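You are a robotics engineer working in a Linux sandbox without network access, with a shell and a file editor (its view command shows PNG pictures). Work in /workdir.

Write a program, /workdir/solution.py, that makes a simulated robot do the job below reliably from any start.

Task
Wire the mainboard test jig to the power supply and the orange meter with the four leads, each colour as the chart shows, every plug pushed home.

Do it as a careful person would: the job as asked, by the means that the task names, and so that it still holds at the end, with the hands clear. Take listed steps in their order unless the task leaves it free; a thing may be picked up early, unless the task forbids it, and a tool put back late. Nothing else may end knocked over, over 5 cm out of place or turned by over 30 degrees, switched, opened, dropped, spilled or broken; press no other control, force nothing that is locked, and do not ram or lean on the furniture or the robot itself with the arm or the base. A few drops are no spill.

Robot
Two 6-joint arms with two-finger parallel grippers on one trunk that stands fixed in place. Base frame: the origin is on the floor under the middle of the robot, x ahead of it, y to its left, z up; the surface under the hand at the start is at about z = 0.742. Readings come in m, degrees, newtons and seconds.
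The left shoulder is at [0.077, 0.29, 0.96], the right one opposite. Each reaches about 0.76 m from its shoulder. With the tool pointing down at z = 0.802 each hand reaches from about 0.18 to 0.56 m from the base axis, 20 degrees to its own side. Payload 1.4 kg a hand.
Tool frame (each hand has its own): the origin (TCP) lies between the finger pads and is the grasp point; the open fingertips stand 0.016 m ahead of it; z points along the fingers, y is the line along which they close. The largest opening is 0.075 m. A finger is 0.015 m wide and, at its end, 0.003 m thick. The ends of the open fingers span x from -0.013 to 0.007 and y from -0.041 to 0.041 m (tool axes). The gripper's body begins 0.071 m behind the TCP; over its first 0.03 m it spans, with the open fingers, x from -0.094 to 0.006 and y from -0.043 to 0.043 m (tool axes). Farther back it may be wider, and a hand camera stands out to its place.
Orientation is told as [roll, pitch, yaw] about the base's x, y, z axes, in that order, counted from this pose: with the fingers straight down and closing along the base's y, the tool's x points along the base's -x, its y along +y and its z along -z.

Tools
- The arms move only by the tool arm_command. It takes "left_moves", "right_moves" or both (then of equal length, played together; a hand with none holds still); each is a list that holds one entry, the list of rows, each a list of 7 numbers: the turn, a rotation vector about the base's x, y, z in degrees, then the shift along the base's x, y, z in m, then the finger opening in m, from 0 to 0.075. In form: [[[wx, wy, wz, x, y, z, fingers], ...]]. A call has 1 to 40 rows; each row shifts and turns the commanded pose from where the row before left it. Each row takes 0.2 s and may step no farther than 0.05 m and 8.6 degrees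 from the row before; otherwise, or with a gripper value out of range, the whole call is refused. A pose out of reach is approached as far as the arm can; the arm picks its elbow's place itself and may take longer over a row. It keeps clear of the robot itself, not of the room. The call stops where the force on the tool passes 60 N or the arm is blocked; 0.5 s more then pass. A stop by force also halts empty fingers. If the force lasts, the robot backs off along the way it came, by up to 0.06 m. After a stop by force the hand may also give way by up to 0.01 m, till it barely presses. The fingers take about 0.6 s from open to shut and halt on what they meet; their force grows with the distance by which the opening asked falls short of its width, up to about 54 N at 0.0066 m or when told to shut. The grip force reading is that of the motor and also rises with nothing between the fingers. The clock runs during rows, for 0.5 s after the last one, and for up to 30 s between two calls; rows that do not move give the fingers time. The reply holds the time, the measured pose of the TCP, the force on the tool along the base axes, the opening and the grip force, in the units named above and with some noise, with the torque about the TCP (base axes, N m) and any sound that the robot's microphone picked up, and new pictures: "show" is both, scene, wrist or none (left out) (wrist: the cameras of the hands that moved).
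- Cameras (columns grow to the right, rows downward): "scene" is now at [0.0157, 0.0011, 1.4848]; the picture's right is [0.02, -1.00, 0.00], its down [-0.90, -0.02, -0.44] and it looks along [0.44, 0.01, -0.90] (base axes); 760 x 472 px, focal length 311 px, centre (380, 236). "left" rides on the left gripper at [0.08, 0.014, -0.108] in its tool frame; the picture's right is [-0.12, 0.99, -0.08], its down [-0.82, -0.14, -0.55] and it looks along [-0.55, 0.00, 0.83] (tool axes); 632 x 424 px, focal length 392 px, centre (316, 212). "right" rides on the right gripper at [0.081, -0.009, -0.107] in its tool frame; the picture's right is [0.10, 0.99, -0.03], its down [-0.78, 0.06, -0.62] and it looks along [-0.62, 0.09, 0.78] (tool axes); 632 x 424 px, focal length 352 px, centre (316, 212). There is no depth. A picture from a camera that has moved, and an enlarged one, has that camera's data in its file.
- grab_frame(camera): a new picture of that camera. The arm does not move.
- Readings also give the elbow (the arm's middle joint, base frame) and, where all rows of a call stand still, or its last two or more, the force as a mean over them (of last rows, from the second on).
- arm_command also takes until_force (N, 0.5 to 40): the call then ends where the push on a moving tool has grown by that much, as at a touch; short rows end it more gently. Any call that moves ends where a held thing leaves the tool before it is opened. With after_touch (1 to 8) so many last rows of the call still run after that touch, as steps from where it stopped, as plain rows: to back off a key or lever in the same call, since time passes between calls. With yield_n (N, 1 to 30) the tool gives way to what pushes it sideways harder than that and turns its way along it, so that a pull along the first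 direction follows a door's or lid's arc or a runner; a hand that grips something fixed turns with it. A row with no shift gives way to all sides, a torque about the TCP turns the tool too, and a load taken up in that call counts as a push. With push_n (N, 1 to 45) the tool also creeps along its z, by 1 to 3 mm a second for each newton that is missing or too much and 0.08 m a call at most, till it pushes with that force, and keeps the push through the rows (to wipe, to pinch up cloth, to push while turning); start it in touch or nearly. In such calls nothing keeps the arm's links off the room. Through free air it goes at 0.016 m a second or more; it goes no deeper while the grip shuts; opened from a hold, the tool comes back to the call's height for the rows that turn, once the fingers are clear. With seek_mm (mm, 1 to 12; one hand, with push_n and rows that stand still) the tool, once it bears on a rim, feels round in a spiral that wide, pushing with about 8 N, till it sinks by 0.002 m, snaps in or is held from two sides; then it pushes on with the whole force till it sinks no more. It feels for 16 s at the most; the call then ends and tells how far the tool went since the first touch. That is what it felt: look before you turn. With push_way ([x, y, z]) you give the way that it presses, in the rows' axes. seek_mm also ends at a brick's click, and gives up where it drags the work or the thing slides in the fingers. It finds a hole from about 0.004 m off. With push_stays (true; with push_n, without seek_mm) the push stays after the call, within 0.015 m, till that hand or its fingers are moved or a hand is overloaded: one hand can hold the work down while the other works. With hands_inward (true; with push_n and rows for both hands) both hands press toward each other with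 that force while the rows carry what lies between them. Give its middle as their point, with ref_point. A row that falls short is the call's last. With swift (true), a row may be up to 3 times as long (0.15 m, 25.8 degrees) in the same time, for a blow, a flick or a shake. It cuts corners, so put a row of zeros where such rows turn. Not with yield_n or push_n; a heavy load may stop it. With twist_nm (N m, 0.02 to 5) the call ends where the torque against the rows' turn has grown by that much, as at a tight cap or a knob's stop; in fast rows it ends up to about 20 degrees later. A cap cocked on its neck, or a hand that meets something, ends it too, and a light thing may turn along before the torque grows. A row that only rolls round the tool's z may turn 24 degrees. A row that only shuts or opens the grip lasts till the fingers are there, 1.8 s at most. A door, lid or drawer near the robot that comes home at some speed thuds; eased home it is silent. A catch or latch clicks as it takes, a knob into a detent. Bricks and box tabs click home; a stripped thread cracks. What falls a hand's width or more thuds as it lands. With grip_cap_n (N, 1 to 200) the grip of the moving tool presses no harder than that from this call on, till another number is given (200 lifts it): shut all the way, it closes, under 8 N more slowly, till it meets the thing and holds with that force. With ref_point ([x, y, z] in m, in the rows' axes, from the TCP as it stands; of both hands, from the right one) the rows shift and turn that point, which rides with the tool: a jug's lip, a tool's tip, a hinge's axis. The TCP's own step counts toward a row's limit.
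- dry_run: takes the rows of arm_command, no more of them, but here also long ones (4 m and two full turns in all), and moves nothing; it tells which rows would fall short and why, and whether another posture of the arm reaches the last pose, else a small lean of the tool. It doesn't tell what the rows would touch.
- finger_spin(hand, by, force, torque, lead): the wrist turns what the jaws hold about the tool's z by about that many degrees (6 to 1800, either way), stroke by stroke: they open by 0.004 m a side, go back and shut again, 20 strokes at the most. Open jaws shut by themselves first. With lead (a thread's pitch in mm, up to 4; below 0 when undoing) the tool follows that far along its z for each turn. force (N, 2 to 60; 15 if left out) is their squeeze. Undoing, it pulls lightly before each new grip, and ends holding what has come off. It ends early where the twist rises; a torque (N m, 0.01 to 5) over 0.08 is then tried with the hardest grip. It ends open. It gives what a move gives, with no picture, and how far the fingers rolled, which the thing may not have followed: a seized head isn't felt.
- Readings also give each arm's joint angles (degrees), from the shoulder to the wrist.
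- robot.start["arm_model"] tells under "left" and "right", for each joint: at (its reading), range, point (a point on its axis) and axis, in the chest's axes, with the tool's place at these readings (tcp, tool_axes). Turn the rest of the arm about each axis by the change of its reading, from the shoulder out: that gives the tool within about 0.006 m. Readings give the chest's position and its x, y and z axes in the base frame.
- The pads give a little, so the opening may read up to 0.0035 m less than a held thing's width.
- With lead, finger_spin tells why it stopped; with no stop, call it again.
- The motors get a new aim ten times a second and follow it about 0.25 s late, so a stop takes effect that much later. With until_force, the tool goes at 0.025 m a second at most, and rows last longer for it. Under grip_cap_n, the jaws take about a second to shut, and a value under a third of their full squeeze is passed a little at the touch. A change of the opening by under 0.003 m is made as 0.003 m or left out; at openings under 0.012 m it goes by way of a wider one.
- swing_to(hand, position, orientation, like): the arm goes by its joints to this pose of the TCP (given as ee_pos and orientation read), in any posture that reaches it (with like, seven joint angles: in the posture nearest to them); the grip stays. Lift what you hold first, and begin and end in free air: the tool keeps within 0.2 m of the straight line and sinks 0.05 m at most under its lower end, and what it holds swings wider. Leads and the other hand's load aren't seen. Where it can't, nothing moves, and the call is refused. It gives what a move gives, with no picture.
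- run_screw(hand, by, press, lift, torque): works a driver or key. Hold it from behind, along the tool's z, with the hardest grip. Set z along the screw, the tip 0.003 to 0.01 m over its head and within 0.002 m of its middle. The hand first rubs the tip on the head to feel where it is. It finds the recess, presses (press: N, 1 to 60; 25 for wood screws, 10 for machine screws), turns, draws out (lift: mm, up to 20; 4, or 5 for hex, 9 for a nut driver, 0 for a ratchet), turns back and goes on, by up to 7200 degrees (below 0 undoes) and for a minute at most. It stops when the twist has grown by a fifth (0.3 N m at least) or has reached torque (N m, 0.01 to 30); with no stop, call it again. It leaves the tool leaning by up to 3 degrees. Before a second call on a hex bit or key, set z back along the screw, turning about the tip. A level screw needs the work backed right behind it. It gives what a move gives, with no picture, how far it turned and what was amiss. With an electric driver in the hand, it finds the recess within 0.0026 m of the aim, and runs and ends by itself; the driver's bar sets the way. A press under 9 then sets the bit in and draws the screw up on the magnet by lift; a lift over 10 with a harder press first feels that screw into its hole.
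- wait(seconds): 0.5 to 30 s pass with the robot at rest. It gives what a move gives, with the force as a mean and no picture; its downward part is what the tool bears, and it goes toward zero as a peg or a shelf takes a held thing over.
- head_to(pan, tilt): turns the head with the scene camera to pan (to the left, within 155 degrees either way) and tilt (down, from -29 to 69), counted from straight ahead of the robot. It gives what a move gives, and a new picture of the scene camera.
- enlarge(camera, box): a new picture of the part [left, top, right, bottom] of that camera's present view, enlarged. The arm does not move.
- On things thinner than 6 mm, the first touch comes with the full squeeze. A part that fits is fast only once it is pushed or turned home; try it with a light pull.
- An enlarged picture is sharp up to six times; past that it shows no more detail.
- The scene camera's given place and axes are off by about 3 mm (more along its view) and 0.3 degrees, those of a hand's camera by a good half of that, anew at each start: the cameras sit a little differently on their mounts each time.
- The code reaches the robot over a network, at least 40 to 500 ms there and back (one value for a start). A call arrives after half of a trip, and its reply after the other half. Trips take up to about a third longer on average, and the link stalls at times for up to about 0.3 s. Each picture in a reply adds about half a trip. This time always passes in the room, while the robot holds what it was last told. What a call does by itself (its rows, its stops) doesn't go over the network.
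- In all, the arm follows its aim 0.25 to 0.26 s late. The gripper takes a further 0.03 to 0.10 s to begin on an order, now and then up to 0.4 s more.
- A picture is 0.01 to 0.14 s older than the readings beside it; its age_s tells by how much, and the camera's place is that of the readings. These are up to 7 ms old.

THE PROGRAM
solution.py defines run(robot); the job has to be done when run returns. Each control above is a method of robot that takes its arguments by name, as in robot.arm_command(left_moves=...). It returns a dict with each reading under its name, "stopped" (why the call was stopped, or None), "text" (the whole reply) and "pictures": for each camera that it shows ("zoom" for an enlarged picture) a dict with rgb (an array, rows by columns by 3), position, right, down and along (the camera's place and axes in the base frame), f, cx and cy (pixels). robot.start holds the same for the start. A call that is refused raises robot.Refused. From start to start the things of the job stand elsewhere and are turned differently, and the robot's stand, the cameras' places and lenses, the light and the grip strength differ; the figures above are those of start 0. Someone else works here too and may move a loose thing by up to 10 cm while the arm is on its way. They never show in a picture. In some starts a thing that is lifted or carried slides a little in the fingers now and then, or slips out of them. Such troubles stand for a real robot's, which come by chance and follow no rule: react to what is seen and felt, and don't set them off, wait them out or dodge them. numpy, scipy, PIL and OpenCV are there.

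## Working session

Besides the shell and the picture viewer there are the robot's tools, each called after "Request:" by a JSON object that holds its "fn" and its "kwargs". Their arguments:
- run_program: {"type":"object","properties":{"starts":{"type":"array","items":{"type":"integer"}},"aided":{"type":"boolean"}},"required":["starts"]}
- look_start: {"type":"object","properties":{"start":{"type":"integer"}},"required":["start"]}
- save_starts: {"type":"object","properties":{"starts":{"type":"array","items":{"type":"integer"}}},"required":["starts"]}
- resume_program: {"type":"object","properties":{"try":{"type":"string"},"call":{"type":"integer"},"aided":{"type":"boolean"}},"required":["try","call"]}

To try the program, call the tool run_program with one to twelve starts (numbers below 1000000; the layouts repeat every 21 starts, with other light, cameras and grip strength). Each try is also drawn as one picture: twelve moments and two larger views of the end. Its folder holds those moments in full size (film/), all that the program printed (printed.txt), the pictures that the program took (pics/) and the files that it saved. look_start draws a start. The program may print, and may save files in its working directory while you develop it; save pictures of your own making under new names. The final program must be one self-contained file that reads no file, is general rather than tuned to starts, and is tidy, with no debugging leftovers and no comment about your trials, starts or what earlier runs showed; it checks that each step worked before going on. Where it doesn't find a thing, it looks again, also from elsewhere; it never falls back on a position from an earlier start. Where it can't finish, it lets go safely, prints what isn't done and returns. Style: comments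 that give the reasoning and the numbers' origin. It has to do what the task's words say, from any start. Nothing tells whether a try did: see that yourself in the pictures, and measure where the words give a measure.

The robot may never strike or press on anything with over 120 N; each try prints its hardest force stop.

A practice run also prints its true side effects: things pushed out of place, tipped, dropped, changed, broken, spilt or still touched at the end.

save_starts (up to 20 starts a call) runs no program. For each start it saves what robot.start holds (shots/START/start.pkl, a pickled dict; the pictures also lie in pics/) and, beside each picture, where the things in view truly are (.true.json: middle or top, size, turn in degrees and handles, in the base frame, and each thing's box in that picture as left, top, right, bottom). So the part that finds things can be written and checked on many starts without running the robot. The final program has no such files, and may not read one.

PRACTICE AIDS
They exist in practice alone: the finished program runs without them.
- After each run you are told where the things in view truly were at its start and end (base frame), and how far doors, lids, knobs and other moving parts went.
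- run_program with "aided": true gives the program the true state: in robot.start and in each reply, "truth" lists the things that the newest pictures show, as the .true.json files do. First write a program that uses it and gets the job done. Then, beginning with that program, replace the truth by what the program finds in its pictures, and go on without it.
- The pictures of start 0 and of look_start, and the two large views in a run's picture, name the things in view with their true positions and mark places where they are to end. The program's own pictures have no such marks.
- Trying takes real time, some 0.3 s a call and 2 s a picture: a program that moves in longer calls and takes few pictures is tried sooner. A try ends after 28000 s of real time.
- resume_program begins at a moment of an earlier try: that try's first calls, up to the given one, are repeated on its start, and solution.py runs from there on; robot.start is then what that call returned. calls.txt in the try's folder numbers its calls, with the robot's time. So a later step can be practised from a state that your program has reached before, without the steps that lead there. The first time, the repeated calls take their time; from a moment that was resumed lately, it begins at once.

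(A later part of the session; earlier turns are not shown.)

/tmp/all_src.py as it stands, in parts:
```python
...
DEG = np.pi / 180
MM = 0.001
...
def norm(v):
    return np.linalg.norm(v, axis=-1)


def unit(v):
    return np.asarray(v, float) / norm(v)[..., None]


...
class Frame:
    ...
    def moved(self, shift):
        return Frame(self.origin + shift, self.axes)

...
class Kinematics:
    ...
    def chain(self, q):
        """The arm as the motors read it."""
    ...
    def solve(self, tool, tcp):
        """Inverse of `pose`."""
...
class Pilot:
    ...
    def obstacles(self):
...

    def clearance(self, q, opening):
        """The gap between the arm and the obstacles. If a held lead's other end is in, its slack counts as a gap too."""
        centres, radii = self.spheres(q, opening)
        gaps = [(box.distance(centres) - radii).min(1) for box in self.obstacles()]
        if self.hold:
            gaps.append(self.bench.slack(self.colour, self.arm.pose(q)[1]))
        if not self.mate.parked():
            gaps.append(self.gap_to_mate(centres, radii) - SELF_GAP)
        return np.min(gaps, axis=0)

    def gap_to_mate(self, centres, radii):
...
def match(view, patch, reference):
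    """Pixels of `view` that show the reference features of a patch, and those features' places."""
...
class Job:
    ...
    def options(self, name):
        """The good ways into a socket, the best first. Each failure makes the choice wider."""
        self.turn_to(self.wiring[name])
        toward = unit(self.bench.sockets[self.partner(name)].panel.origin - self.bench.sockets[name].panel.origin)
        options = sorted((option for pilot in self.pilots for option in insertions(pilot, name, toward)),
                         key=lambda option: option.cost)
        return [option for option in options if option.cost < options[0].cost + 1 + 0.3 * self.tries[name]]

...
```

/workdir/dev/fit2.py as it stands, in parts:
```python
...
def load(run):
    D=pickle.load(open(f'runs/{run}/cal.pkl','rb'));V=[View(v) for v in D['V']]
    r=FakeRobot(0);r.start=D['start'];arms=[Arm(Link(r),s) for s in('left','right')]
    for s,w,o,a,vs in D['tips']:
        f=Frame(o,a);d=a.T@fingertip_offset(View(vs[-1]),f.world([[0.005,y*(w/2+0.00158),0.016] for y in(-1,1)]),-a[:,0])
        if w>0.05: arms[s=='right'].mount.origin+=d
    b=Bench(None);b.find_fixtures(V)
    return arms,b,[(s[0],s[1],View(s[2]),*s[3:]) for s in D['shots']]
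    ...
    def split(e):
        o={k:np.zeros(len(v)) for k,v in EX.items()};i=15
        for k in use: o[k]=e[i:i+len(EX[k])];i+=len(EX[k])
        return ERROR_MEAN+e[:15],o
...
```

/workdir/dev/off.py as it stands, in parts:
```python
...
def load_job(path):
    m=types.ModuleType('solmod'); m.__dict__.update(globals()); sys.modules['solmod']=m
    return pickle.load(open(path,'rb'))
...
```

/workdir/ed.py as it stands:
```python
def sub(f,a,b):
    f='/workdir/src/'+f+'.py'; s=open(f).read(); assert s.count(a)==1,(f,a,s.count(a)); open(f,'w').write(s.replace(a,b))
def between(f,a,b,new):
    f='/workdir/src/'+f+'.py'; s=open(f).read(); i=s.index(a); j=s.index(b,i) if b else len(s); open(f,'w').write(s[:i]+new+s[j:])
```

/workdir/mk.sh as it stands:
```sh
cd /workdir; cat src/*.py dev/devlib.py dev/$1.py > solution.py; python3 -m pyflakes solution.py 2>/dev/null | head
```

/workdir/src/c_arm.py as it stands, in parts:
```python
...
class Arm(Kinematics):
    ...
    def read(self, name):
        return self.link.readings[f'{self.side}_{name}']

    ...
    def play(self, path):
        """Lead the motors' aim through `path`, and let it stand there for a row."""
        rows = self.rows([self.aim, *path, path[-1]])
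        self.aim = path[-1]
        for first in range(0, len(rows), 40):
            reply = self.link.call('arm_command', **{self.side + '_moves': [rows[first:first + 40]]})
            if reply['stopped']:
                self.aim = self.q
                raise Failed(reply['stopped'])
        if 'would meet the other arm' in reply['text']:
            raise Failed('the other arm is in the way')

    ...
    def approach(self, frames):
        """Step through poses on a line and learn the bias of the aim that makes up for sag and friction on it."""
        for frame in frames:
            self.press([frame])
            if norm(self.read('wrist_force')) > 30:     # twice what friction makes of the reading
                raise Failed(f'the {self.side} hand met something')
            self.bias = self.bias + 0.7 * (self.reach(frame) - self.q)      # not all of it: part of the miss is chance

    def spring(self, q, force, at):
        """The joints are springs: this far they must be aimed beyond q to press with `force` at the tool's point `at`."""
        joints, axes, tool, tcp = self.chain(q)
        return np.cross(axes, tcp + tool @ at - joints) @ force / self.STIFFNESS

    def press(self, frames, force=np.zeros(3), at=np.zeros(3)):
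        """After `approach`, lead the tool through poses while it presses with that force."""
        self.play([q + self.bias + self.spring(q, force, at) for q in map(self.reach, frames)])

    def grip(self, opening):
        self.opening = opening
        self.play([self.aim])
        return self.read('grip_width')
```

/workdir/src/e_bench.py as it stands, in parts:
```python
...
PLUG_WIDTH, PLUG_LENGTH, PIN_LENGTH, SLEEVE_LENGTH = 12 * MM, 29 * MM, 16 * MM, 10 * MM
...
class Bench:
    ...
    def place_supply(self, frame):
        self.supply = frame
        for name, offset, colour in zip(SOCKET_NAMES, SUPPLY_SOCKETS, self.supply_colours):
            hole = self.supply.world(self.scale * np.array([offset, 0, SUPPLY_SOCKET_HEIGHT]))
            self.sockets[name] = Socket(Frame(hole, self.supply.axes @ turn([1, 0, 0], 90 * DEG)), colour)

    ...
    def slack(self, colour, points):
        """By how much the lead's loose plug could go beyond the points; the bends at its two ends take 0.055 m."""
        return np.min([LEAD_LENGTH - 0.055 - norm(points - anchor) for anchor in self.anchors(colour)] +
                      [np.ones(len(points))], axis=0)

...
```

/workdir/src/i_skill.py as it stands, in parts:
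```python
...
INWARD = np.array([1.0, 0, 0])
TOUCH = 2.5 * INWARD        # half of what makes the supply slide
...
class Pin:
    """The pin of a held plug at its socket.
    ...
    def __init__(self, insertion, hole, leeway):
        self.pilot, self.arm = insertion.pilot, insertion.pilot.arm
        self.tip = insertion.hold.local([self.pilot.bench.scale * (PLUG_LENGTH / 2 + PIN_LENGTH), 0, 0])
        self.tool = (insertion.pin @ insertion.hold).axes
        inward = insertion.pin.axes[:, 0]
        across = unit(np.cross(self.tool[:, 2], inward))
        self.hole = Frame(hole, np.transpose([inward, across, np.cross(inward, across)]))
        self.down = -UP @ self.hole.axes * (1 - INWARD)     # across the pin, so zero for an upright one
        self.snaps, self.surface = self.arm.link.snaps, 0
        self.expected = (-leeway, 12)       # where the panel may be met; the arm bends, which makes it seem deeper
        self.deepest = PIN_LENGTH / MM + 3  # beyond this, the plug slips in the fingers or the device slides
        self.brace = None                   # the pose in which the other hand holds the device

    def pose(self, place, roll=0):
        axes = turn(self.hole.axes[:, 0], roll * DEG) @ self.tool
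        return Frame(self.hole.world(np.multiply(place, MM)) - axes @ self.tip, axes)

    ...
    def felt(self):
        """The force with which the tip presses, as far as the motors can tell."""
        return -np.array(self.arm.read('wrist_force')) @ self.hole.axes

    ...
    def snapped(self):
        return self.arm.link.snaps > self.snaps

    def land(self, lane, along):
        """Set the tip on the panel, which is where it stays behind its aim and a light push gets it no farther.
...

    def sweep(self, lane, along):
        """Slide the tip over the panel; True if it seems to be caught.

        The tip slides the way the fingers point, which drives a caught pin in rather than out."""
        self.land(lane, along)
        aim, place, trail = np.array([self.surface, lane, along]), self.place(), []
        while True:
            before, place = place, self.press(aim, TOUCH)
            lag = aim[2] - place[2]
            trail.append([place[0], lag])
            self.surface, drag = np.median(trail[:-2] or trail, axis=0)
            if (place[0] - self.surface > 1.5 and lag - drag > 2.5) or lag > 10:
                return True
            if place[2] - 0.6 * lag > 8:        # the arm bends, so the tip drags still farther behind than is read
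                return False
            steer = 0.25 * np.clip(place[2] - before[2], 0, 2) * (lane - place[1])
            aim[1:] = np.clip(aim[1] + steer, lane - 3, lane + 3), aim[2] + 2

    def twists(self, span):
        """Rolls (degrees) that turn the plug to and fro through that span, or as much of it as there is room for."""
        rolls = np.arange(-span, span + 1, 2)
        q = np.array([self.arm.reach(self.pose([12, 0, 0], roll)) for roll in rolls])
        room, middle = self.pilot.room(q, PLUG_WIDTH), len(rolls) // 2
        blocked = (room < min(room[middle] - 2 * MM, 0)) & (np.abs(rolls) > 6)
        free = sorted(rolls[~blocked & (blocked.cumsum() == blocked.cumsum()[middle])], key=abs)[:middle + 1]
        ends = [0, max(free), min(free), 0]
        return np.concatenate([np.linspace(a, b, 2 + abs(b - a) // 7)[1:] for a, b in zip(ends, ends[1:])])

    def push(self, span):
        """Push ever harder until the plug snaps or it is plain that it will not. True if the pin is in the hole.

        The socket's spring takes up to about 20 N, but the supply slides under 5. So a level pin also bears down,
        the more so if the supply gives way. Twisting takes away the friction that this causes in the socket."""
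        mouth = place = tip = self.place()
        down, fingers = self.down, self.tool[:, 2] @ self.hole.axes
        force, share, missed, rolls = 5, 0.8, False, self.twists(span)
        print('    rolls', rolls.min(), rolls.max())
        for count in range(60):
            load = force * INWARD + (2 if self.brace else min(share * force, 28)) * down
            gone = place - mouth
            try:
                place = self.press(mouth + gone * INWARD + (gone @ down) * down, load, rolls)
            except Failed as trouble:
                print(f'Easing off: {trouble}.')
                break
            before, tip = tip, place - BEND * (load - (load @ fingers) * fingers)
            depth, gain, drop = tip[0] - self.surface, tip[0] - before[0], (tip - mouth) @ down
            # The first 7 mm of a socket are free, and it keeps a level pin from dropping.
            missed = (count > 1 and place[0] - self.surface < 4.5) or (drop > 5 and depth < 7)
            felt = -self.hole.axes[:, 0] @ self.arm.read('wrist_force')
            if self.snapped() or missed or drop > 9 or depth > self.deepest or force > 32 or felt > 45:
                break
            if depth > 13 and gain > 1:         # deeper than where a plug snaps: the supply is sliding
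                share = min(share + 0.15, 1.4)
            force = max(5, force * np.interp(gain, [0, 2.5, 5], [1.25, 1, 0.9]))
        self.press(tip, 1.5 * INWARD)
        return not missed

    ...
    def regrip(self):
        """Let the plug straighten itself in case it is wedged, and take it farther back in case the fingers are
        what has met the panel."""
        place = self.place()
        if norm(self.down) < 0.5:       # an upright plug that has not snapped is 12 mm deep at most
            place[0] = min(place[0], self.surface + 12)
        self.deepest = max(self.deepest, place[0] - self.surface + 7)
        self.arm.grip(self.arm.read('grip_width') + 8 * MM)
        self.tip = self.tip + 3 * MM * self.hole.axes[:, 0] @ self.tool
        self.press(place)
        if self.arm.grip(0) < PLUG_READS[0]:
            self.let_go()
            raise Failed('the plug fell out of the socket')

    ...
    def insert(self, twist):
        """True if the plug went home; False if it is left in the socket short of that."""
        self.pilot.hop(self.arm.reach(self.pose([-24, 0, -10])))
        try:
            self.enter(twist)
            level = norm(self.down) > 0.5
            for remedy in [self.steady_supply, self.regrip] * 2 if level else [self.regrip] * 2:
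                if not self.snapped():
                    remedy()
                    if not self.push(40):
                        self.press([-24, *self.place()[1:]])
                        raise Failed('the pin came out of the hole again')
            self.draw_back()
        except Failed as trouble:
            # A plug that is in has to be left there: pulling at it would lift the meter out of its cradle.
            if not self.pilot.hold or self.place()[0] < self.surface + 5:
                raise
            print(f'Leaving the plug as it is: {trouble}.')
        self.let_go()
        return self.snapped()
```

```bash
cd /workdir && cat > /tmp/e2.py <<'E'
import sys; sys.path.insert(0,'/workdir')
from ed import *
sub('c_arm','''            if reply['stopped']:
                self.aim = self.q
                raise''','''            if reply['stopped']:
                # The motors go on pressing, and the force that they read tells where their aim has been left.
                twist = self.chain(self.q).axes @ self.read('wrist_torque') / self.STIFFNESS
                self.aim = self.q + self.bias - self.spring(self.q, self.read('wrist_force'), np.zeros(3)) - twist
                raise''')
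sub('f_plan','''    def clearance(self, q, opening):
        """The gap between the arm and the obstacles. If a held lead's other end is in, its slack counts as a gap too."""
''','''    def gaps(self, q, opening):
        """The gap between the arm and each obstacle. If a held lead's other end is in, its slack counts as one too."""
''')
sub('f_plan','''        return np.min(gaps, axis=0)
''','''        return np.array(gaps)

    def clearance(self, q, opening):
        return self.gaps(q, opening).min(0)
''')
between('i_skill','    def sweep(self, lane, along):','    def push(self, span):','''    def sweep(self, lane, along):
        """Slide the tip over the panel; True if it seems to be caught.

        The tip slides the way the fingers point, which drives a caught pin in rather than out."""
        self.land(lane, along)
        aim, place, trail = np.array([self.surface, lane, along]), self.place(), []
        while True:
            before, place = place, self.press(aim, TOUCH)
            # A tip that sticks must not be forced on: 11 N turn the plug in the fingers. If it is on the hole's
            # bevel, a straight push sinks it; if not, it is lifted so that it catches up with its aim.
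            if self.felt()[2] > 5 and place[0] - self.surface < 1.5:
                if self.press(place, 4 * INWARD, (6, -6, 0))[0] - self.surface > 2:
                    return True
                self.press(aim - 1.5 * INWARD)
                place = self.press(aim, TOUCH)
            lag = aim[2] - place[2]
            trail.append([place[0], lag])
            self.surface, drag = np.median(trail[:-3] or trail[:1], axis=0)
            if (place[0] - self.surface > 1.5 and lag - drag > 2.5) or lag > 10:
                return True
            if place[2] - 0.6 * lag > 8:        # the arm bends, so the tip drags still farther behind than is read
                return False
            steer = 0.25 * np.clip(place[2] - before[2], 0, 2) * (lane - place[1])
            aim[1:] = np.clip(aim[1] + steer, lane - 3, lane + 3), aim[2] + 1.4

    def twists(self, span):
        """Rolls (degrees) that turn the plug to and fro through that span, or as much of it as there is room for."""
        slid = max(self.place()[0] - self.surface - PIN_LENGTH / MM, 0) if self.level else 0
        self.pilot.bench.place_supply(self.supply.moved(slid * MM * self.hole.axes[:, 0]))
        rolls = np.arange(-span, span + 1, 2)
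        poses, middle = [self.pose([12 + slid, 0, 0], roll) for roll in rolls], len(rolls) // 2
        q = self.arm.solve(np.array([pose.axes for pose in poses]), np.array([pose.origin for pose in poses]))
        gaps = self.pilot.gaps(q, PLUG_WIDTH)
        blocked = np.any(gaps < np.minimum(gaps[:, [middle]] - 2 * MM, -5 * MM), axis=0)     # the margins allow 5 mm
        blocked = (blocked | (self.arm.slack(q) < 3 * DEG)) & (np.abs(rolls) > 4)
        free = sorted(rolls[~blocked & (blocked.cumsum() == blocked.cumsum()[middle])], key=abs)[:middle + 1]
        ends = [0, max(free), min(free), 0]
        return np.concatenate([np.linspace(a, b, 2 + abs(b - a) // 7)[1:] for a, b in zip(ends, ends[1:])])

''')
sub('i_skill','''        self.snaps, self.surface = self.arm.link.snaps, 0
''','''        self.level, self.supply = norm(self.down) > 0.5, self.pilot.bench.supply
        self.snaps, self.surface = self.arm.link.snaps, 0
''')
sub('i_skill','''        force, share, missed, rolls = 5, 0.8, False, self.twists(span)
        print('    rolls', rolls.min(), rolls.max())
''','''        stiff = self.tool @ unit(self.arm.hand + self.tip) @ self.hole.axes
        force, share, relief, missed = 5, 0.8, 0, False
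        print('    rolls', self.twists(span).min(), self.twists(span).max())
''')
sub('i_skill','''            gone = place - mouth
            try:
                place = self.press(mouth + gone * INWARD + (gone @ down) * down, load, rolls)
''','''            aim = mouth + (place - mouth) * INWARD + ((place - mouth) @ down) * down
            try:
                place = self.press(aim, load - relief * stiff, self.twists(span))
''')
sub('i_skill','''            felt = -self.hole.axes[:, 0] @ self.arm.read('wrist_force')
            if self.snapped() or missed or drop > 9 or depth > self.deepest or force > 32 or felt > 45:
                break
''','''            strained = force > 32 or norm(self.felt()) > 42     # the robot stops a move at 60 N
            if self.snapped() or missed or strained or drop > 9 or depth > self.deepest:
                break
            # On the line from the wrist to the tip, a millimetre's error makes 8 N; friction reads as up to 5.
            relief = max(relief + 0.7 * ((self.felt() - load) @ stiff - 5), 0)
''')
sub('i_skill','''        if norm(self.down) < 0.5:       # an upright''','''        if not self.level:      # an upright''')
sub('i_skill','''        self.press(place)
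        if self.arm.grip(0)''','''        self.arm.approach(3 * [self.pose(place)])
        if self.arm.grip(0)''')
sub('i_skill','''            level = norm(self.down) > 0.5
            for remedy in [self.steady_supply, self.regrip] * 2 if level else [self.regrip] * 2:''','''            for remedy in [self.steady_supply, self.regrip] * 2 if self.level else [self.regrip] * 2:''')
E
python3 /tmp/e2.py; bash mk.sh d6
cat > t21.py <<'E'
exec(open('/workdir/dev/off.py').read())
import re
for R in sys.argv[1:]:
    L=pickle.load(open(R+'/log.pkl','rb')); k=None
    for l in open(R+'/printed.txt'):
        m=re.match(r'KEPT (s\d+) at call (\d+)',l)
        if m: k,c=m[1],int(m[2])
        m=re.match(r"(supply .) (red|black) \[.*\('(left|right)', .*array\(\[(.*)\]\)",l)
        if m:
            job=load_job(R+'/%s.pkl'%k); job.link.readings=[r for n,a,r in L[:c] if 'left_ee_pos' in r][-1]; job.link.snaps=0
            ins=[o for o in job.options(m[1]) if o.pilot.arm.side==m[3] and abs(o.hold.axes[0,0]-float(m[4].split(',')[0]))<0.01][0]
            ins.pilot.hold=ins.hold; pin=Pin(ins,job.bench.sockets[m[1]].panel.origin,5); out=[]
            for d in (5,26,40):
                pin.place=lambda:np.array([d,0,0]); t=time.time(); r=pin.twists(40); out.append((int(r.min()),int(r.max())))
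            print(R[-3:],m[1],m[3],out,round(time.time()-t,2))
E
python3 t21.py runs/063_*
```

```text
107 supply + left [(-26, 14), (-24, 16), (-22, 18)] 0.01
107 supply - left [(-16, 24), (-16, 24), (-16, 24)] 0.02
t72 supply - left [(-20, 20), (-20, 20), (-20, 20)] 0.02
t72 supply + right [(-20, 20), (-20, 20), (-20, 20)] 0.02
t84 supply + right [(-36, 4), (-36, 4), (-36, 4)] 0.01
t84 supply + right [(-20, 20), (-20, 20), (-22, 18)] 0.01
t84 supply - right [(-20, 20), (-20, 20), (-20, 20)] 0.02
t85 supply - left [(-20, 20), (-20, 20), (-20, 20)] 0.01
t85 supply + left [(-30, 10), (-28, 12), (-26, 14)] 0.01
t87 supply + left [(-30, 10), (-28, 12), (-28, 12)] 0.02
t87 supply - left [(-20, 20), (-20, 20), (-20, 20)] 0.02
t88 supply + right [(-20, 20), (-20, 20), (-26, 14)] 0.01
t88 supply - right [(-20, 20), (-20, 20), (-20, 20)] 0.01
t88 supply - left [(-18, 22), (-20, 20), (-20, 20)] 0.01
t89 supply + left [(-20, 20), (-20, 20), (-20, 20)] 0.01
t89 supply + left [(-20, 20), (-20, 20), (-20, 20)] 0.01
t89 supply - left [(-20, 20), (-20, 20), (-20, 20)] 0.01
t90 supply - left [(-20, 20), (-20, 20), (-20, 20)] 0.01
t90 supply + left [(-30, 10), (-26, 14), (-22, 18)] 0.01
t91 supply + right [(-24, 16), (-24, 16), (-22, 18)] 0.01
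t91 supply - right [(-14, 26), (-10, 30), (-4, 36)] 0.01
t92 supply - left [(-26, 8), (-32, 6), (-34, 4)] 0.01
t92 supply + left [(-18, 22), (-18, 22), (-16, 24)] 0.01
t93 supply - right [(-10, 28), (-8, 28), (-6, 28)] 0.01
t93 supply + left [(-20, 20), (-20, 20), (-20, 20)] 0.01
t94 supply - right [(-20, 20), (-20, 20), (-28, 12)] 0.01
t94 supply + right [(-20, 20), (-20, 20), (-36, 4)] 0.01
```

```bash
cd /workdir && ls && wc -l src/*.py solution.py && cat mk.sh && cat dev/d6.py
```

```text
acc.py
cal_all.py
cal_lin.py
cal_new.py
cal_play.py
cal_pnp.py
cal_sel.py
cal_sel2.py
cal_sel3.py
cal_sel4.py
cal_sel5.py
cal_sel6.py
cal_sel7.py
cal_sel8.py
cal_sel9.py
cal_val.py
calls.py
dev
e1.py
e2.py
ed.py
ends.py
fr.py
hang.py
ins.py
last.sh
mk.sh
mont.py
near.py
old
p.sh
pics
recal.py
recal2.py
recal3.py
recal4.py
rows.py
runs
seg.sh
shots
solution.py
src
start0
surv.py
sw.py
t1.py
t10.py
t11.py
t12.py
t13.py
t14.py
t15.py
t16.py
t17.py
t18.py
t19.py
t2.py
t20.py
t21.py
t22.py
t23.py
t24.py
t3.py
t4.py
t5.py
t6.py
t7.py
t8.py
t9.py
tcol.py
tr.sh
view
   170 src/a_geom.py
   105 src/b_kin.py
   139 src/c_arm.py
   163 src/d_see.py
   292 src/e_bench.py
   134 src/f_plan.py
   136 src/g_calib.py
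    58 src/h_hold.py
   377 src/i_skill.py
   299 src/j_job.py
  1936 solution.py
  3809 total
cd /workdir; cat src/*.py dev/devlib.py dev/$1.py > solution.py; python3 -m pyflakes solution.py 2>/dev/null | head
RESUME=None
STEPS=40
def run(robot):
    global dangle
    rb=Rec(robot); d0=dangle; snaps=[0]
    def dangle(pilot,spot):
        d0(pilot,spot)
        if snaps[0]%4==0:
            r=rb.head_to(pan=0,tilt=45); im=r['pictures']['scene']['rgb']
            cv2.imwrite('hang_%d_%d.jpg'%(sum(job.tries.values()),snaps[0]%4),np.uint8(im)[...,::-1])
        snaps[0]+=1
    try:
        if RESUME:
            job=back(rb,RESUME[0]); rb.base=RESUME[1]
            for p in job.pilots:
                if len(p.arm.error)<24: p.arm.error=np.r_[p.arm.error,np.zeros(6)]; p.arm.limits[2,0]=18*DEG
            for k in ('failures','wipes'):
                if not hasattr(job,k): setattr(job,k,Counter())
            job.pilots[0].mate, job.pilots[1].mate = job.pilots[::-1]
            if not hasattr(job.bench,'snapped'): job.bench.snapped=job.snapped
        else:
            job=Job(rb); job.prepare(); keep(rb,'s0',job)
        for i in range(STEPS):
            if not job.open_sockets(): break
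            job.step(); keep(rb,'s%d'%sum(job.tries.values()),job)
            if job.bench.unseen: print('UNSEEN',job.bench.unseen)
        job.report()
    except Exception:
        import traceback; print(traceback.format_exc()[-900:])
    finally:
        rb.save(); print(' '*3000)
```

```bash
cd /workdir && cat src/i_skill.py
```

```text
# ---------------------------------------------------------------- handling

# The finger openings that go with a good grip. A plug is square, and may be caught by its faces or by its edges.
PLUG_READS, CABLE_READS = (9 * MM, 17.5 * MM), (0.4 * MM, 5 * MM)
BEND = 0.55     # mm per N by which the fingers stay behind where the motors read them when they press sideways
INWARD = np.array([1.0, 0, 0])
TOUCH = 2.5 * INWARD        # half of what makes the supply slide


def descend(pilot, grasp, lowest):
    """Lower the hand to a height over the grasp, or until it is held up; returns the height that it has come to."""
    arm = pilot.arm
    pilot.hop(arm.reach(grasp.moved(HOVER * UP)))
    arm.approach([grasp.moved(height * MM * UP) for height in (42, 30, 21, 15)])
    height = np.inf
    for aim in np.arange(11 * MM, lowest - MM, -3 * MM):
        arm.press([grasp.moved(aim * UP)])
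        before, height = height, (arm.frame().origin - grasp.origin)[2]
        # Higher up than the bench can be, a hand that only lags is more likely held by a joint's friction.
        if height > aim + 2 * MM and (height < 4 * MM or before - height < MM):
            break
    print('  touch', round(aim * 1e3), ((arm.frame().origin - grasp.origin) * 1e3).round(1), arm.read('wrist_force'))
    arm.press([grasp.moved((height - MM) * UP)])
    return height


def pick(pilot, plug, hold, widths):
    """Take a lead with that hold. The fingertips are set on the bench, which fixes the height of the grip."""
    arm, grasp = pilot.arm, Frame.level(plug.middle, plug.azimuth) @ hold
    arm.opening = JAW_GAP
    if descend(pilot, grasp, -4 * MM) < 7 * MM:     # they may stand on a cable, but on nothing thicker
        pilot.hold = hold
        arm.grip(0)
    width = arm.read('grip_width')
    print('  grip', width, ((arm.frame().origin - grasp.origin) * 1e3).round(1), arm.read('wrist_force'))
    with_cable = width > 13 * MM and pilot.bench.crowding(plug.colour, plug.middle, plug.azimuth, PLUG_WIDTH) > 8
    if with_cable or not widths[0] < width < widths[1]:
        arm.grip(JAW_GAP)
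        pilot.hold = None
    arm.press([grasp.moved(share * HOVER * UP) for share in (0.3, 0.6, 1)])
    if not pilot.hold:
        raise Failed(f'the fingers stayed {width / MM:.1f} mm apart and did not get the {plug.colour} lead')


def lay_down(pilot, place):
    """Lay the held plug on the bench in the pose `place`."""
    grasp = place @ pilot.hold
    descend(pilot, grasp, 2 * MM)
    pilot.arm.grip(JAW_GAP)
    pilot.hold = None
    pilot.arm.press([grasp.moved(share * HOVER * UP) for share in (0.3, 0.6, 1)])


def dangle(pilot, top):
    """Hold the lead so that its cable hangs down from that point, or as near to it as the arm can."""
    arm, random, count = pilot.arm, pilot.random, 6000
    misses = random.normal(0, 1, (count, 3)) * random.uniform(0, 0.3, (count, 1)) ** 2
    tool = pilot.postures(top + misses, [30, -50, -110], [170, 50, 110])
    bend = apply(tool, pilot.hold.local([-0.055, 0, 0]))        # the cable turns down this far behind the held plug
    q = arm.solve(tool, top + misses - bend)
    # With the fingers raised, the cable would fall back over the hand.
    cost = 30 * norm(misses) + 15 * bend[:, 2] + 2 * np.maximum(tool[:, 2, 2], 0) + 0.5 * norm((q - arm.q)[:, 3:])
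    cost += 200 * np.maximum(0.03 - pilot.room(q, PLUG_WIDTH), 0)
    best = cost.argmin()
    print('  dangle', pilot.bench.frame.local(top).round(2), misses[best].round(2), bend[best].round(2), np.degrees(q[best]).round(), tool[best, 2, 2].round(2))
    pilot.go(q[best])


def shove(pilots, spots, free=1):
    """Lead the shut fingertips along a level line of points, the first `free` of which are to touch no device.

    The hand leans as there is the most room. False if no arm can do it."""
    for pilot in pilots:
        arm, tools = pilot.arm, pilot.postures(np.tile(spots[0], (2000, 1)), [130, -35, -110], [220, 35, 110])
        room = np.where(arm.slack(arm.solve(tools, spots[-1] - tools @ FINGERTIPS)) > 5 * DEG, 1.0, -1)
        for spot in [spots[0] + HOVER * UP, *spots[:free]]:
            tools, room = tools[room > 0], room[room > 0]
            if len(tools):
                room = np.minimum(room, pilot.room(arm.solve(tools, spot - tools @ FINGERTIPS), 0))
        if np.any(room > 0):
            poses = [Frame(spot - tools[room.argmax()] @ FINGERTIPS, tools[room.argmax()]) for spot in spots]
            arm.opening = 0
            pilot.hop(arm.reach(poses[0].moved(HOVER * UP)))
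            arm.approach([poses[0].moved(share * HOVER * UP) for share in (0.6, 0.35, 0.2)])
            halfway = poses[len(poses) // 2]
            arm.press(poses + [halfway, halfway.moved(HOVER * UP)])
            return True
    return False


def turn_supply(pilots, angle):
    """Turn the supply about its rear by pushing the top of its side, near the front."""
    bench = pilots[0].bench
    width, _, height = bench.scale * SUPPLY_SIZE
    # Under the 4 N that it takes, the fingertips stay 0.02 m behind their aim.
    pushes = np.linspace(-0.02, 0.02 + (SUPPLY_PIVOT[1] - 0.02) * abs(angle), 8)
    if not shove(pilots, [bench.supply.world([np.sign(angle) * (push - width / 2), 0.02, height - 0.02])
                          for push in pushes]):
        raise Failed('neither arm can turn the supply')


def rake(pilots, plug):
    """Draw a plug out into the open by its sleeve, body or pin: shut fingers get in where open ones do not."""
    bench, random = pilots[0].bench, pilots[0].random
    lines = [plug.middle + along * MM * heading(plug.azimuth) - 2 * MM * UP +
             np.outer(np.linspace(-gap * MM, 0.09, 8), heading(plug.azimuth + way * DEG))
             for along, gap in ((-22, 12), (0, 16), (22, 12)) for way in (-120, -90, -60, 60, 90, 120)]
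    lines.sort(key=lambda line: -bench.free_ground(plug.colour, line).sum() * random.uniform(0.7, 1))
    if not any(shove(pilots, line) for line in lines[:9]):
        raise Failed(f'no way was found to get at the {plug.colour} plug')


def wipe_off(pilots, point, azimuth):
    """Push a cable sideways off a panel, and as nearly as may be toward the mat's middle, which gives it slack."""
    ways = heading(azimuth + np.array([-135, -110, -90, -70, -45, 45, 70, 90, 110, 135]) * DEG)
    ways = ways[np.argsort(ways @ (point - pilots[0].bench.frame.world([0, -0.15, 0])))]
    if not any(shove(pilots, point - 2 * MM * UP + np.outer(np.linspace(-0.012, length, 8), way), free=8)
               for length in (0.07, 0.025) for way in ways):
        raise Failed('the cable that lies across it is out of reach')


def hold_down_supply(pilot):
    """Bear down on the supply's top with the shut fingertips, which more than doubles what it takes to slide it.

    Returns the hand's pose, or None if it cannot get there."""
    arm, bench = pilot.arm, pilot.bench
    _, depth, height = bench.scale * SUPPLY_SIZE
    spots = bench.supply.world(pilot.random.uniform([-0.03, 0.05, height], [0.03, depth - 0.02, height], (3000, 3)))
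    tools = pilot.postures(spots, [120, -35, -110], [220, 35, 110])
    low, high = [arm.solve(tools, spots + rise * UP - tools @ FINGERTIPS) for rise in (0.015, HOVER)]
    # The robot keeps the arms' aims apart, and that of a pushing hand lies about 0.04 m beyond it.
    gap = pilot.gap_to_mate(*pilot.spheres(low, 0)) - 0.04
    gap[np.minimum(pilot.room(low, 0), pilot.room(high, 0)) < 0.01] = -1
    best = np.argmin(tools[:, 2, 2] - 20 * np.minimum(gap, 0.06))       # upright, if there is room
    print('    gap', gap[best], tools[best, 2, 2], np.degrees(low[best]).round(), bench.supply.local(spots[best]))
    if gap[best] < 0:
        return None
    pose = Frame(spots[best] - tools[best] @ FINGERTIPS, tools[best])
    arm.opening = 0
    try:
        pilot.go(arm.reach(pose.moved(HOVER * UP)))
        arm.approach([pose.moved(share * HOVER * UP) for share in (0.6, 0.35, 0.2)])
        arm.press([pose])
        arm.press([pose], bench.supply.axes @ [0, -5, -25], FINGERTIPS)
    except Failed as trouble:
        print(f'The supply cannot be held down: {trouble}.')
        return None
    return pose


def sight_socket(insertion, name):
    """The socket's hole as the hand camera sees it, from a pose as near to the insertion's as shows it well."""
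    pilot = insertion.pilot
    arm, bench, socket = pilot.arm, pilot.bench, pilot.bench.sockets[name]
    turns = pilot.random.normal(0, 1, (3000, 3)) * pilot.random.uniform(0, 0.9, (3000, 1))
    tool = Rotation.from_rotvec(turns).as_matrix() @ (insertion.pin @ insertion.hold).axes
    # 21 degrees off the tool's axis and 8 to one side, the view passes both the picture's edge and the held plug.
    aside = pilot.random.choice([-8, 8], len(tool)) * DEG
    sight = turn([0, 1, 0], -21 * DEG) @ turn([1, 0, 0], aside) @ UP
    distance = pilot.random.uniform(0.16, 0.26, len(tool))
    q = arm.solve(tool, socket.panel.origin - apply(tool, arm.mount.origin * [1, 0, 1] + distance[:, None] * sight))
    squareness = -apply(tool, sight) @ socket.panel.axes[:, 2]
    cost = norm(turns) + 2 * distance + 10 * np.maximum(0.45 - squareness, 0) - 0.5 * squareness
    cost += 100 * np.maximum(0.012 - pilot.room(q, PLUG_WIDTH), 0)
    patch = Patch(socket.panel, (-0.02, 0.02), (-0.02, 0.02), 0.4 * MM)
    for _ in range(2):
        best = cost.argmin()
        pilot.go(q[best])
        views = arm.look(socket.panel.origin, 1200)
        for ring in find_rings(views, patch, bench.scale * RING_RADIUS):
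            miss, ray = ring.point - socket.panel.origin, unit(ring.point - views[0].frame.origin)
            print('  ring', ring.colour, round(ring.score, 2), (miss * 1e3).round(1), ((miss - ray * (miss @ ray)) * 1e3).round(1))
            if ring.colour == socket.colour and ring.score > 0.45 and norm(miss) < 12 * MM:
                return ring.point - ray * (miss @ ray)      # along the ray the picture tells nothing
        cost[aside == aside[best]] += 1
    return None


class Pin:
    """The pin of a held plug at its socket.

    Its tip's place is counted in mm from the hole as seen: inward, across the fingers, and the way the fingers point."""

    def __init__(self, insertion, hole, leeway):
        self.pilot, self.arm = insertion.pilot, insertion.pilot.arm
        self.tip = insertion.hold.local([self.pilot.bench.scale * (PLUG_LENGTH / 2 + PIN_LENGTH), 0, 0])
        self.tool = (insertion.pin @ insertion.hold).axes
        inward = insertion.pin.axes[:, 0]
        across = unit(np.cross(self.tool[:, 2], inward))
        self.hole = Frame(hole, np.transpose([inward, across, np.cross(inward, across)]))
        self.down = -UP @ self.hole.axes * (1 - INWARD)     # across the pin, so zero for an upright one
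        self.level, self.supply = norm(self.down) > 0.5, self.pilot.bench.supply
        self.snaps, self.surface = self.arm.link.snaps, 0
        self.expected = (-leeway, 12)       # where the panel may be met; the arm bends, which makes it seem deeper
        self.deepest = PIN_LENGTH / MM + 3  # beyond this, the plug slips in the fingers or the device slides
        self.brace = None                   # the pose in which the other hand holds the device

    def pose(self, place, roll=0):
        axes = turn(self.hole.axes[:, 0], roll * DEG) @ self.tool
        return Frame(self.hole.world(np.multiply(place, MM)) - axes @ self.tip, axes)

    def place(self):
        return self.hole.local(self.arm.frame().world(self.tip)) / MM

    def felt(self):
        """The force with which the tip presses, as far as the motors can tell."""
        return -np.array(self.arm.read('wrist_force')) @ self.hole.axes

    def press(self, place, force=np.zeros(3), rolls=(0,)):
        self.arm.press([self.pose(place, roll) for roll in rolls], self.hole.axes @ force, self.tip)
        print('    press', np.round(place, 1), '%g' % round(force[0], 1), '%g' % round(norm(force[1:]), 1), self.place().round(1), (np.array(self.arm.read('wrist_force')) @ self.hole.axes).round(0))
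        return self.place()

    def snapped(self):
        return self.arm.link.snaps > self.snaps

    def land(self, lane, along):
        """Set the tip on the panel, which is where it stays behind its aim and a light push gets it no farther.

        It comes from high enough up that the joints' friction, worth up to 8 mm, is all taken up on the way."""
        self.arm.press([self.pose([depth, lane, along]) for depth in (-24, -15)])
        self.arm.approach([self.pose([depth, lane, along]) for depth in (-12, -9, -6.5)])
        for depth in range(-4, 15, 2):
            self.surface = self.press([depth, lane, along])[0]
            if depth > self.surface + 2.5 and self.press([self.surface, lane, along], TOUCH)[0] < self.surface + 1.5:
                break
        if not self.expected[0] < self.surface < min(self.expected[1], depth - 2.5):
            self.press([-24, lane, along])
            raise Failed('the pin did not meet the panel where it should, so the plug or the panel has shifted')
        self.expected = (self.surface - 4, self.surface + 4)

    def sweep(self, lane, along):
        """Slide the tip over the panel; True if it seems to be caught.

        The tip slides the way the fingers point, which drives a caught pin in rather than out."""
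        self.land(lane, along)
        aim, place, trail = np.array([self.surface, lane, along]), self.place(), []
        while True:
            before, place = place, self.press(aim, TOUCH)
            # A tip that sticks must not be forced on: 11 N turn the plug in the fingers. If it is on the hole's
            # bevel, a straight push sinks it; if not, it is lifted so that it catches up with its aim.
            if self.felt()[2] > 5 and place[0] - self.surface < 1.5:
                if self.press(place, 4 * INWARD, (6, -6, 0))[0] - self.surface > 2:
                    return True
                self.press(aim - 1.5 * INWARD)
                place = self.press(aim, TOUCH)
            lag = aim[2] - place[2]
            trail.append([place[0], lag])
            self.surface, drag = np.median(trail[:-3] or trail[:1], axis=0)
            if (place[0] - self.surface > 1.5 and lag - drag > 2.5) or lag > 10:
                return True
            if place[2] - 0.6 * lag > 8:        # the arm bends, so the tip drags still farther behind than is read
                return False
            steer = 0.25 * np.clip(place[2] - before[2], 0, 2) * (lane - place[1])
            aim[1:] = np.clip(aim[1] + steer, lane - 3, lane + 3), aim[2] + 1.4

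    def twists(self, span):
        """Rolls (degrees) that turn the plug to and fro through that span, or as much of it as there is room for."""
        slid = max(self.place()[0] - self.surface - PIN_LENGTH / MM, 0) if self.level else 0
        self.pilot.bench.place_supply(self.supply.moved(slid * MM * self.hole.axes[:, 0]))
        rolls = np.arange(-span, span + 1, 2)
        poses, middle = [self.pose([12 + slid, 0, 0], roll) for roll in rolls], len(rolls) // 2
        q = self.arm.solve(np.array([pose.axes for pose in poses]), np.array([pose.origin for pose in poses]))
        gaps = self.pilot.gaps(q, PLUG_WIDTH)
        blocked = np.any(gaps < np.minimum(gaps[:, [middle]] - 2 * MM, -5 * MM), axis=0)     # the margins allow 5 mm
        blocked = (blocked | (self.arm.slack(q) < 3 * DEG)) & (np.abs(rolls) > 4)
        free = sorted(rolls[~blocked & (blocked.cumsum() == blocked.cumsum()[middle])], key=abs)[:middle + 1]
        ends = [0, max(free), min(free), 0]
        return np.concatenate([np.linspace(a, b, 2 + abs(b - a) // 7)[1:] for a, b in zip(ends, ends[1:])])

    def push(self, span):
        """Push ever harder until the plug snaps or it is plain that it will not. True if the pin is in the hole.

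        The socket's spring takes up to about 20 N, but the supply slides under 5. So a level pin also bears down,
        the more so if the supply gives way. Twisting takes away the friction that this causes in the socket."""
        mouth = place = tip = self.place()
        down, fingers = self.down, self.tool[:, 2] @ self.hole.axes
        stiff = self.tool @ unit(self.arm.hand + self.tip) @ self.hole.axes
        force, share, relief, missed = 5, 0.8, 0, False
        print('    rolls', self.twists(span).min(), self.twists(span).max())
        for count in range(60):
            load = force * INWARD + (2 if self.brace else min(share * force, 28)) * down
            aim = mouth + (place - mouth) * INWARD + ((place - mouth) @ down) * down
            try:
                place = self.press(aim, load - relief * stiff, self.twists(span))
            except Failed as trouble:
                print(f'Easing off: {trouble}.')
                break
            before, tip = tip, place - BEND * (load - (load @ fingers) * fingers)
            depth, gain, drop = tip[0] - self.surface, tip[0] - before[0], (tip - mouth) @ down
            # The first 7 mm of a socket are free, and it keeps a level pin from dropping.
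            missed = (count > 1 and place[0] - self.surface < 4.5) or (drop > 5 and depth < 7)
            strained = force > 32 or norm(self.felt()) > 42     # the robot stops a move at 60 N
            if self.snapped() or missed or strained or drop > 9 or depth > self.deepest:
                break
            # On the line from the wrist to the tip, a millimetre's error makes 8 N; friction reads as up to 5.
            relief = max(relief + 0.7 * ((self.felt() - load) @ stiff - 5), 0)
            if depth > 13 and gain > 1:         # deeper than where a plug snaps: the supply is sliding
                share = min(share + 0.15, 1.4)
            force = max(5, force * np.interp(gain, [0, 2.5, 5], [1.25, 1, 0.9]))
        self.press(tip, 1.5 * INWARD)
        return not missed

    def steady_supply(self):
        """Have the other hand hold the supply if it can. If not, the supply may slide for a while and is drawn back."""
        self.draw_back()
        self.brace = hold_down_supply(self.pilot.mate)
        self.deepest = self.place()[0] - self.surface + 25
        print('    brace', bool(self.brace))

    def draw_back(self):
        """Bring the supply back by its plug if it has slid away. Lifting a little eases it and locks the pin."""
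        if self.brace:
            self.pilot.mate.arm.press([self.brace, self.brace.moved(HOVER * UP)])
        place = self.place()
        slid = place[0] - self.surface - PIN_LENGTH / MM
        if slid > 15:
            for back in np.arange(0, slid + 8, 8):
                self.press(place - back * INWARD, -3 * self.down)
            for force in (6, 1.5):          # seat the plug again
                self.press(self.place(), force * (INWARD + self.down), self.twists(14))

    def regrip(self):
        """Let the plug straighten itself in case it is wedged, and take it farther back in case the fingers are
        what has met the panel."""
        place = self.place()
        if not self.level:      # an upright plug that has not snapped is 12 mm deep at most
            place[0] = min(place[0], self.surface + 12)
        self.deepest = max(self.deepest, place[0] - self.surface + 7)
        self.arm.grip(self.arm.read('grip_width') + 8 * MM)
        self.tip = self.tip + 3 * MM * self.hole.axes[:, 0] @ self.tool
        self.arm.approach(3 * [self.pose(place)])
        if self.arm.grip(0) < PLUG_READS[0]:
            self.let_go()
            raise Failed('the plug fell out of the socket')

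    def let_go(self):
        self.arm.grip(self.arm.read('grip_width') + 8 * MM)
        self.pilot.hold = None
        hand = self.arm.frame()
        path = self.arm.solve(hand.axes, hand.world(np.outer([5, 12, 20, 30, 45, 60, 80, 100], -MM * UP)))
        free = self.pilot.room(path, self.arm.opening) > -5 * MM
        self.arm.move(path[:2 + np.argmin(np.r_[free[2:], False])])

    def enter(self, twist):
        """Search lane by lane. Where it was only friction that caught the tip, it is set down again farther on."""
        for lane in (0, 2.2, -2.2, 4.4, -4.4):      # a hole catches from about 1.7 mm off
            along, caught = -10, True
            while caught and along < 5:
                caught = self.sweep(lane, along)
                if self.snapped() or (caught and self.push(twist)):
                    return
                along = max(along + 2.5, self.place()[2] - 3)
                self.press([-24, *self.place()[1:]])
        raise Failed('the pin did not find the hole')

    def insert(self, twist):
        """True if the plug went home; False if it is left in the socket short of that."""
        self.pilot.hop(self.arm.reach(self.pose([-24, 0, -10])))
        try:
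            self.enter(twist)
            for remedy in [self.steady_supply, self.regrip] * 2 if self.level else [self.regrip] * 2:
                if not self.snapped():
                    remedy()
                    if not self.push(40):
                        self.press([-24, *self.place()[1:]])
                        raise Failed('the pin came out of the hole again')
            self.draw_back()
        except Failed as trouble:
            # A plug that is in has to be left there: pulling at it would lift the meter out of its cradle.
            if not self.pilot.hold or self.place()[0] < self.surface + 5:
                raise
            print(f'Leaving the plug as it is: {trouble}.')
        self.let_go()
        return self.snapped()
```

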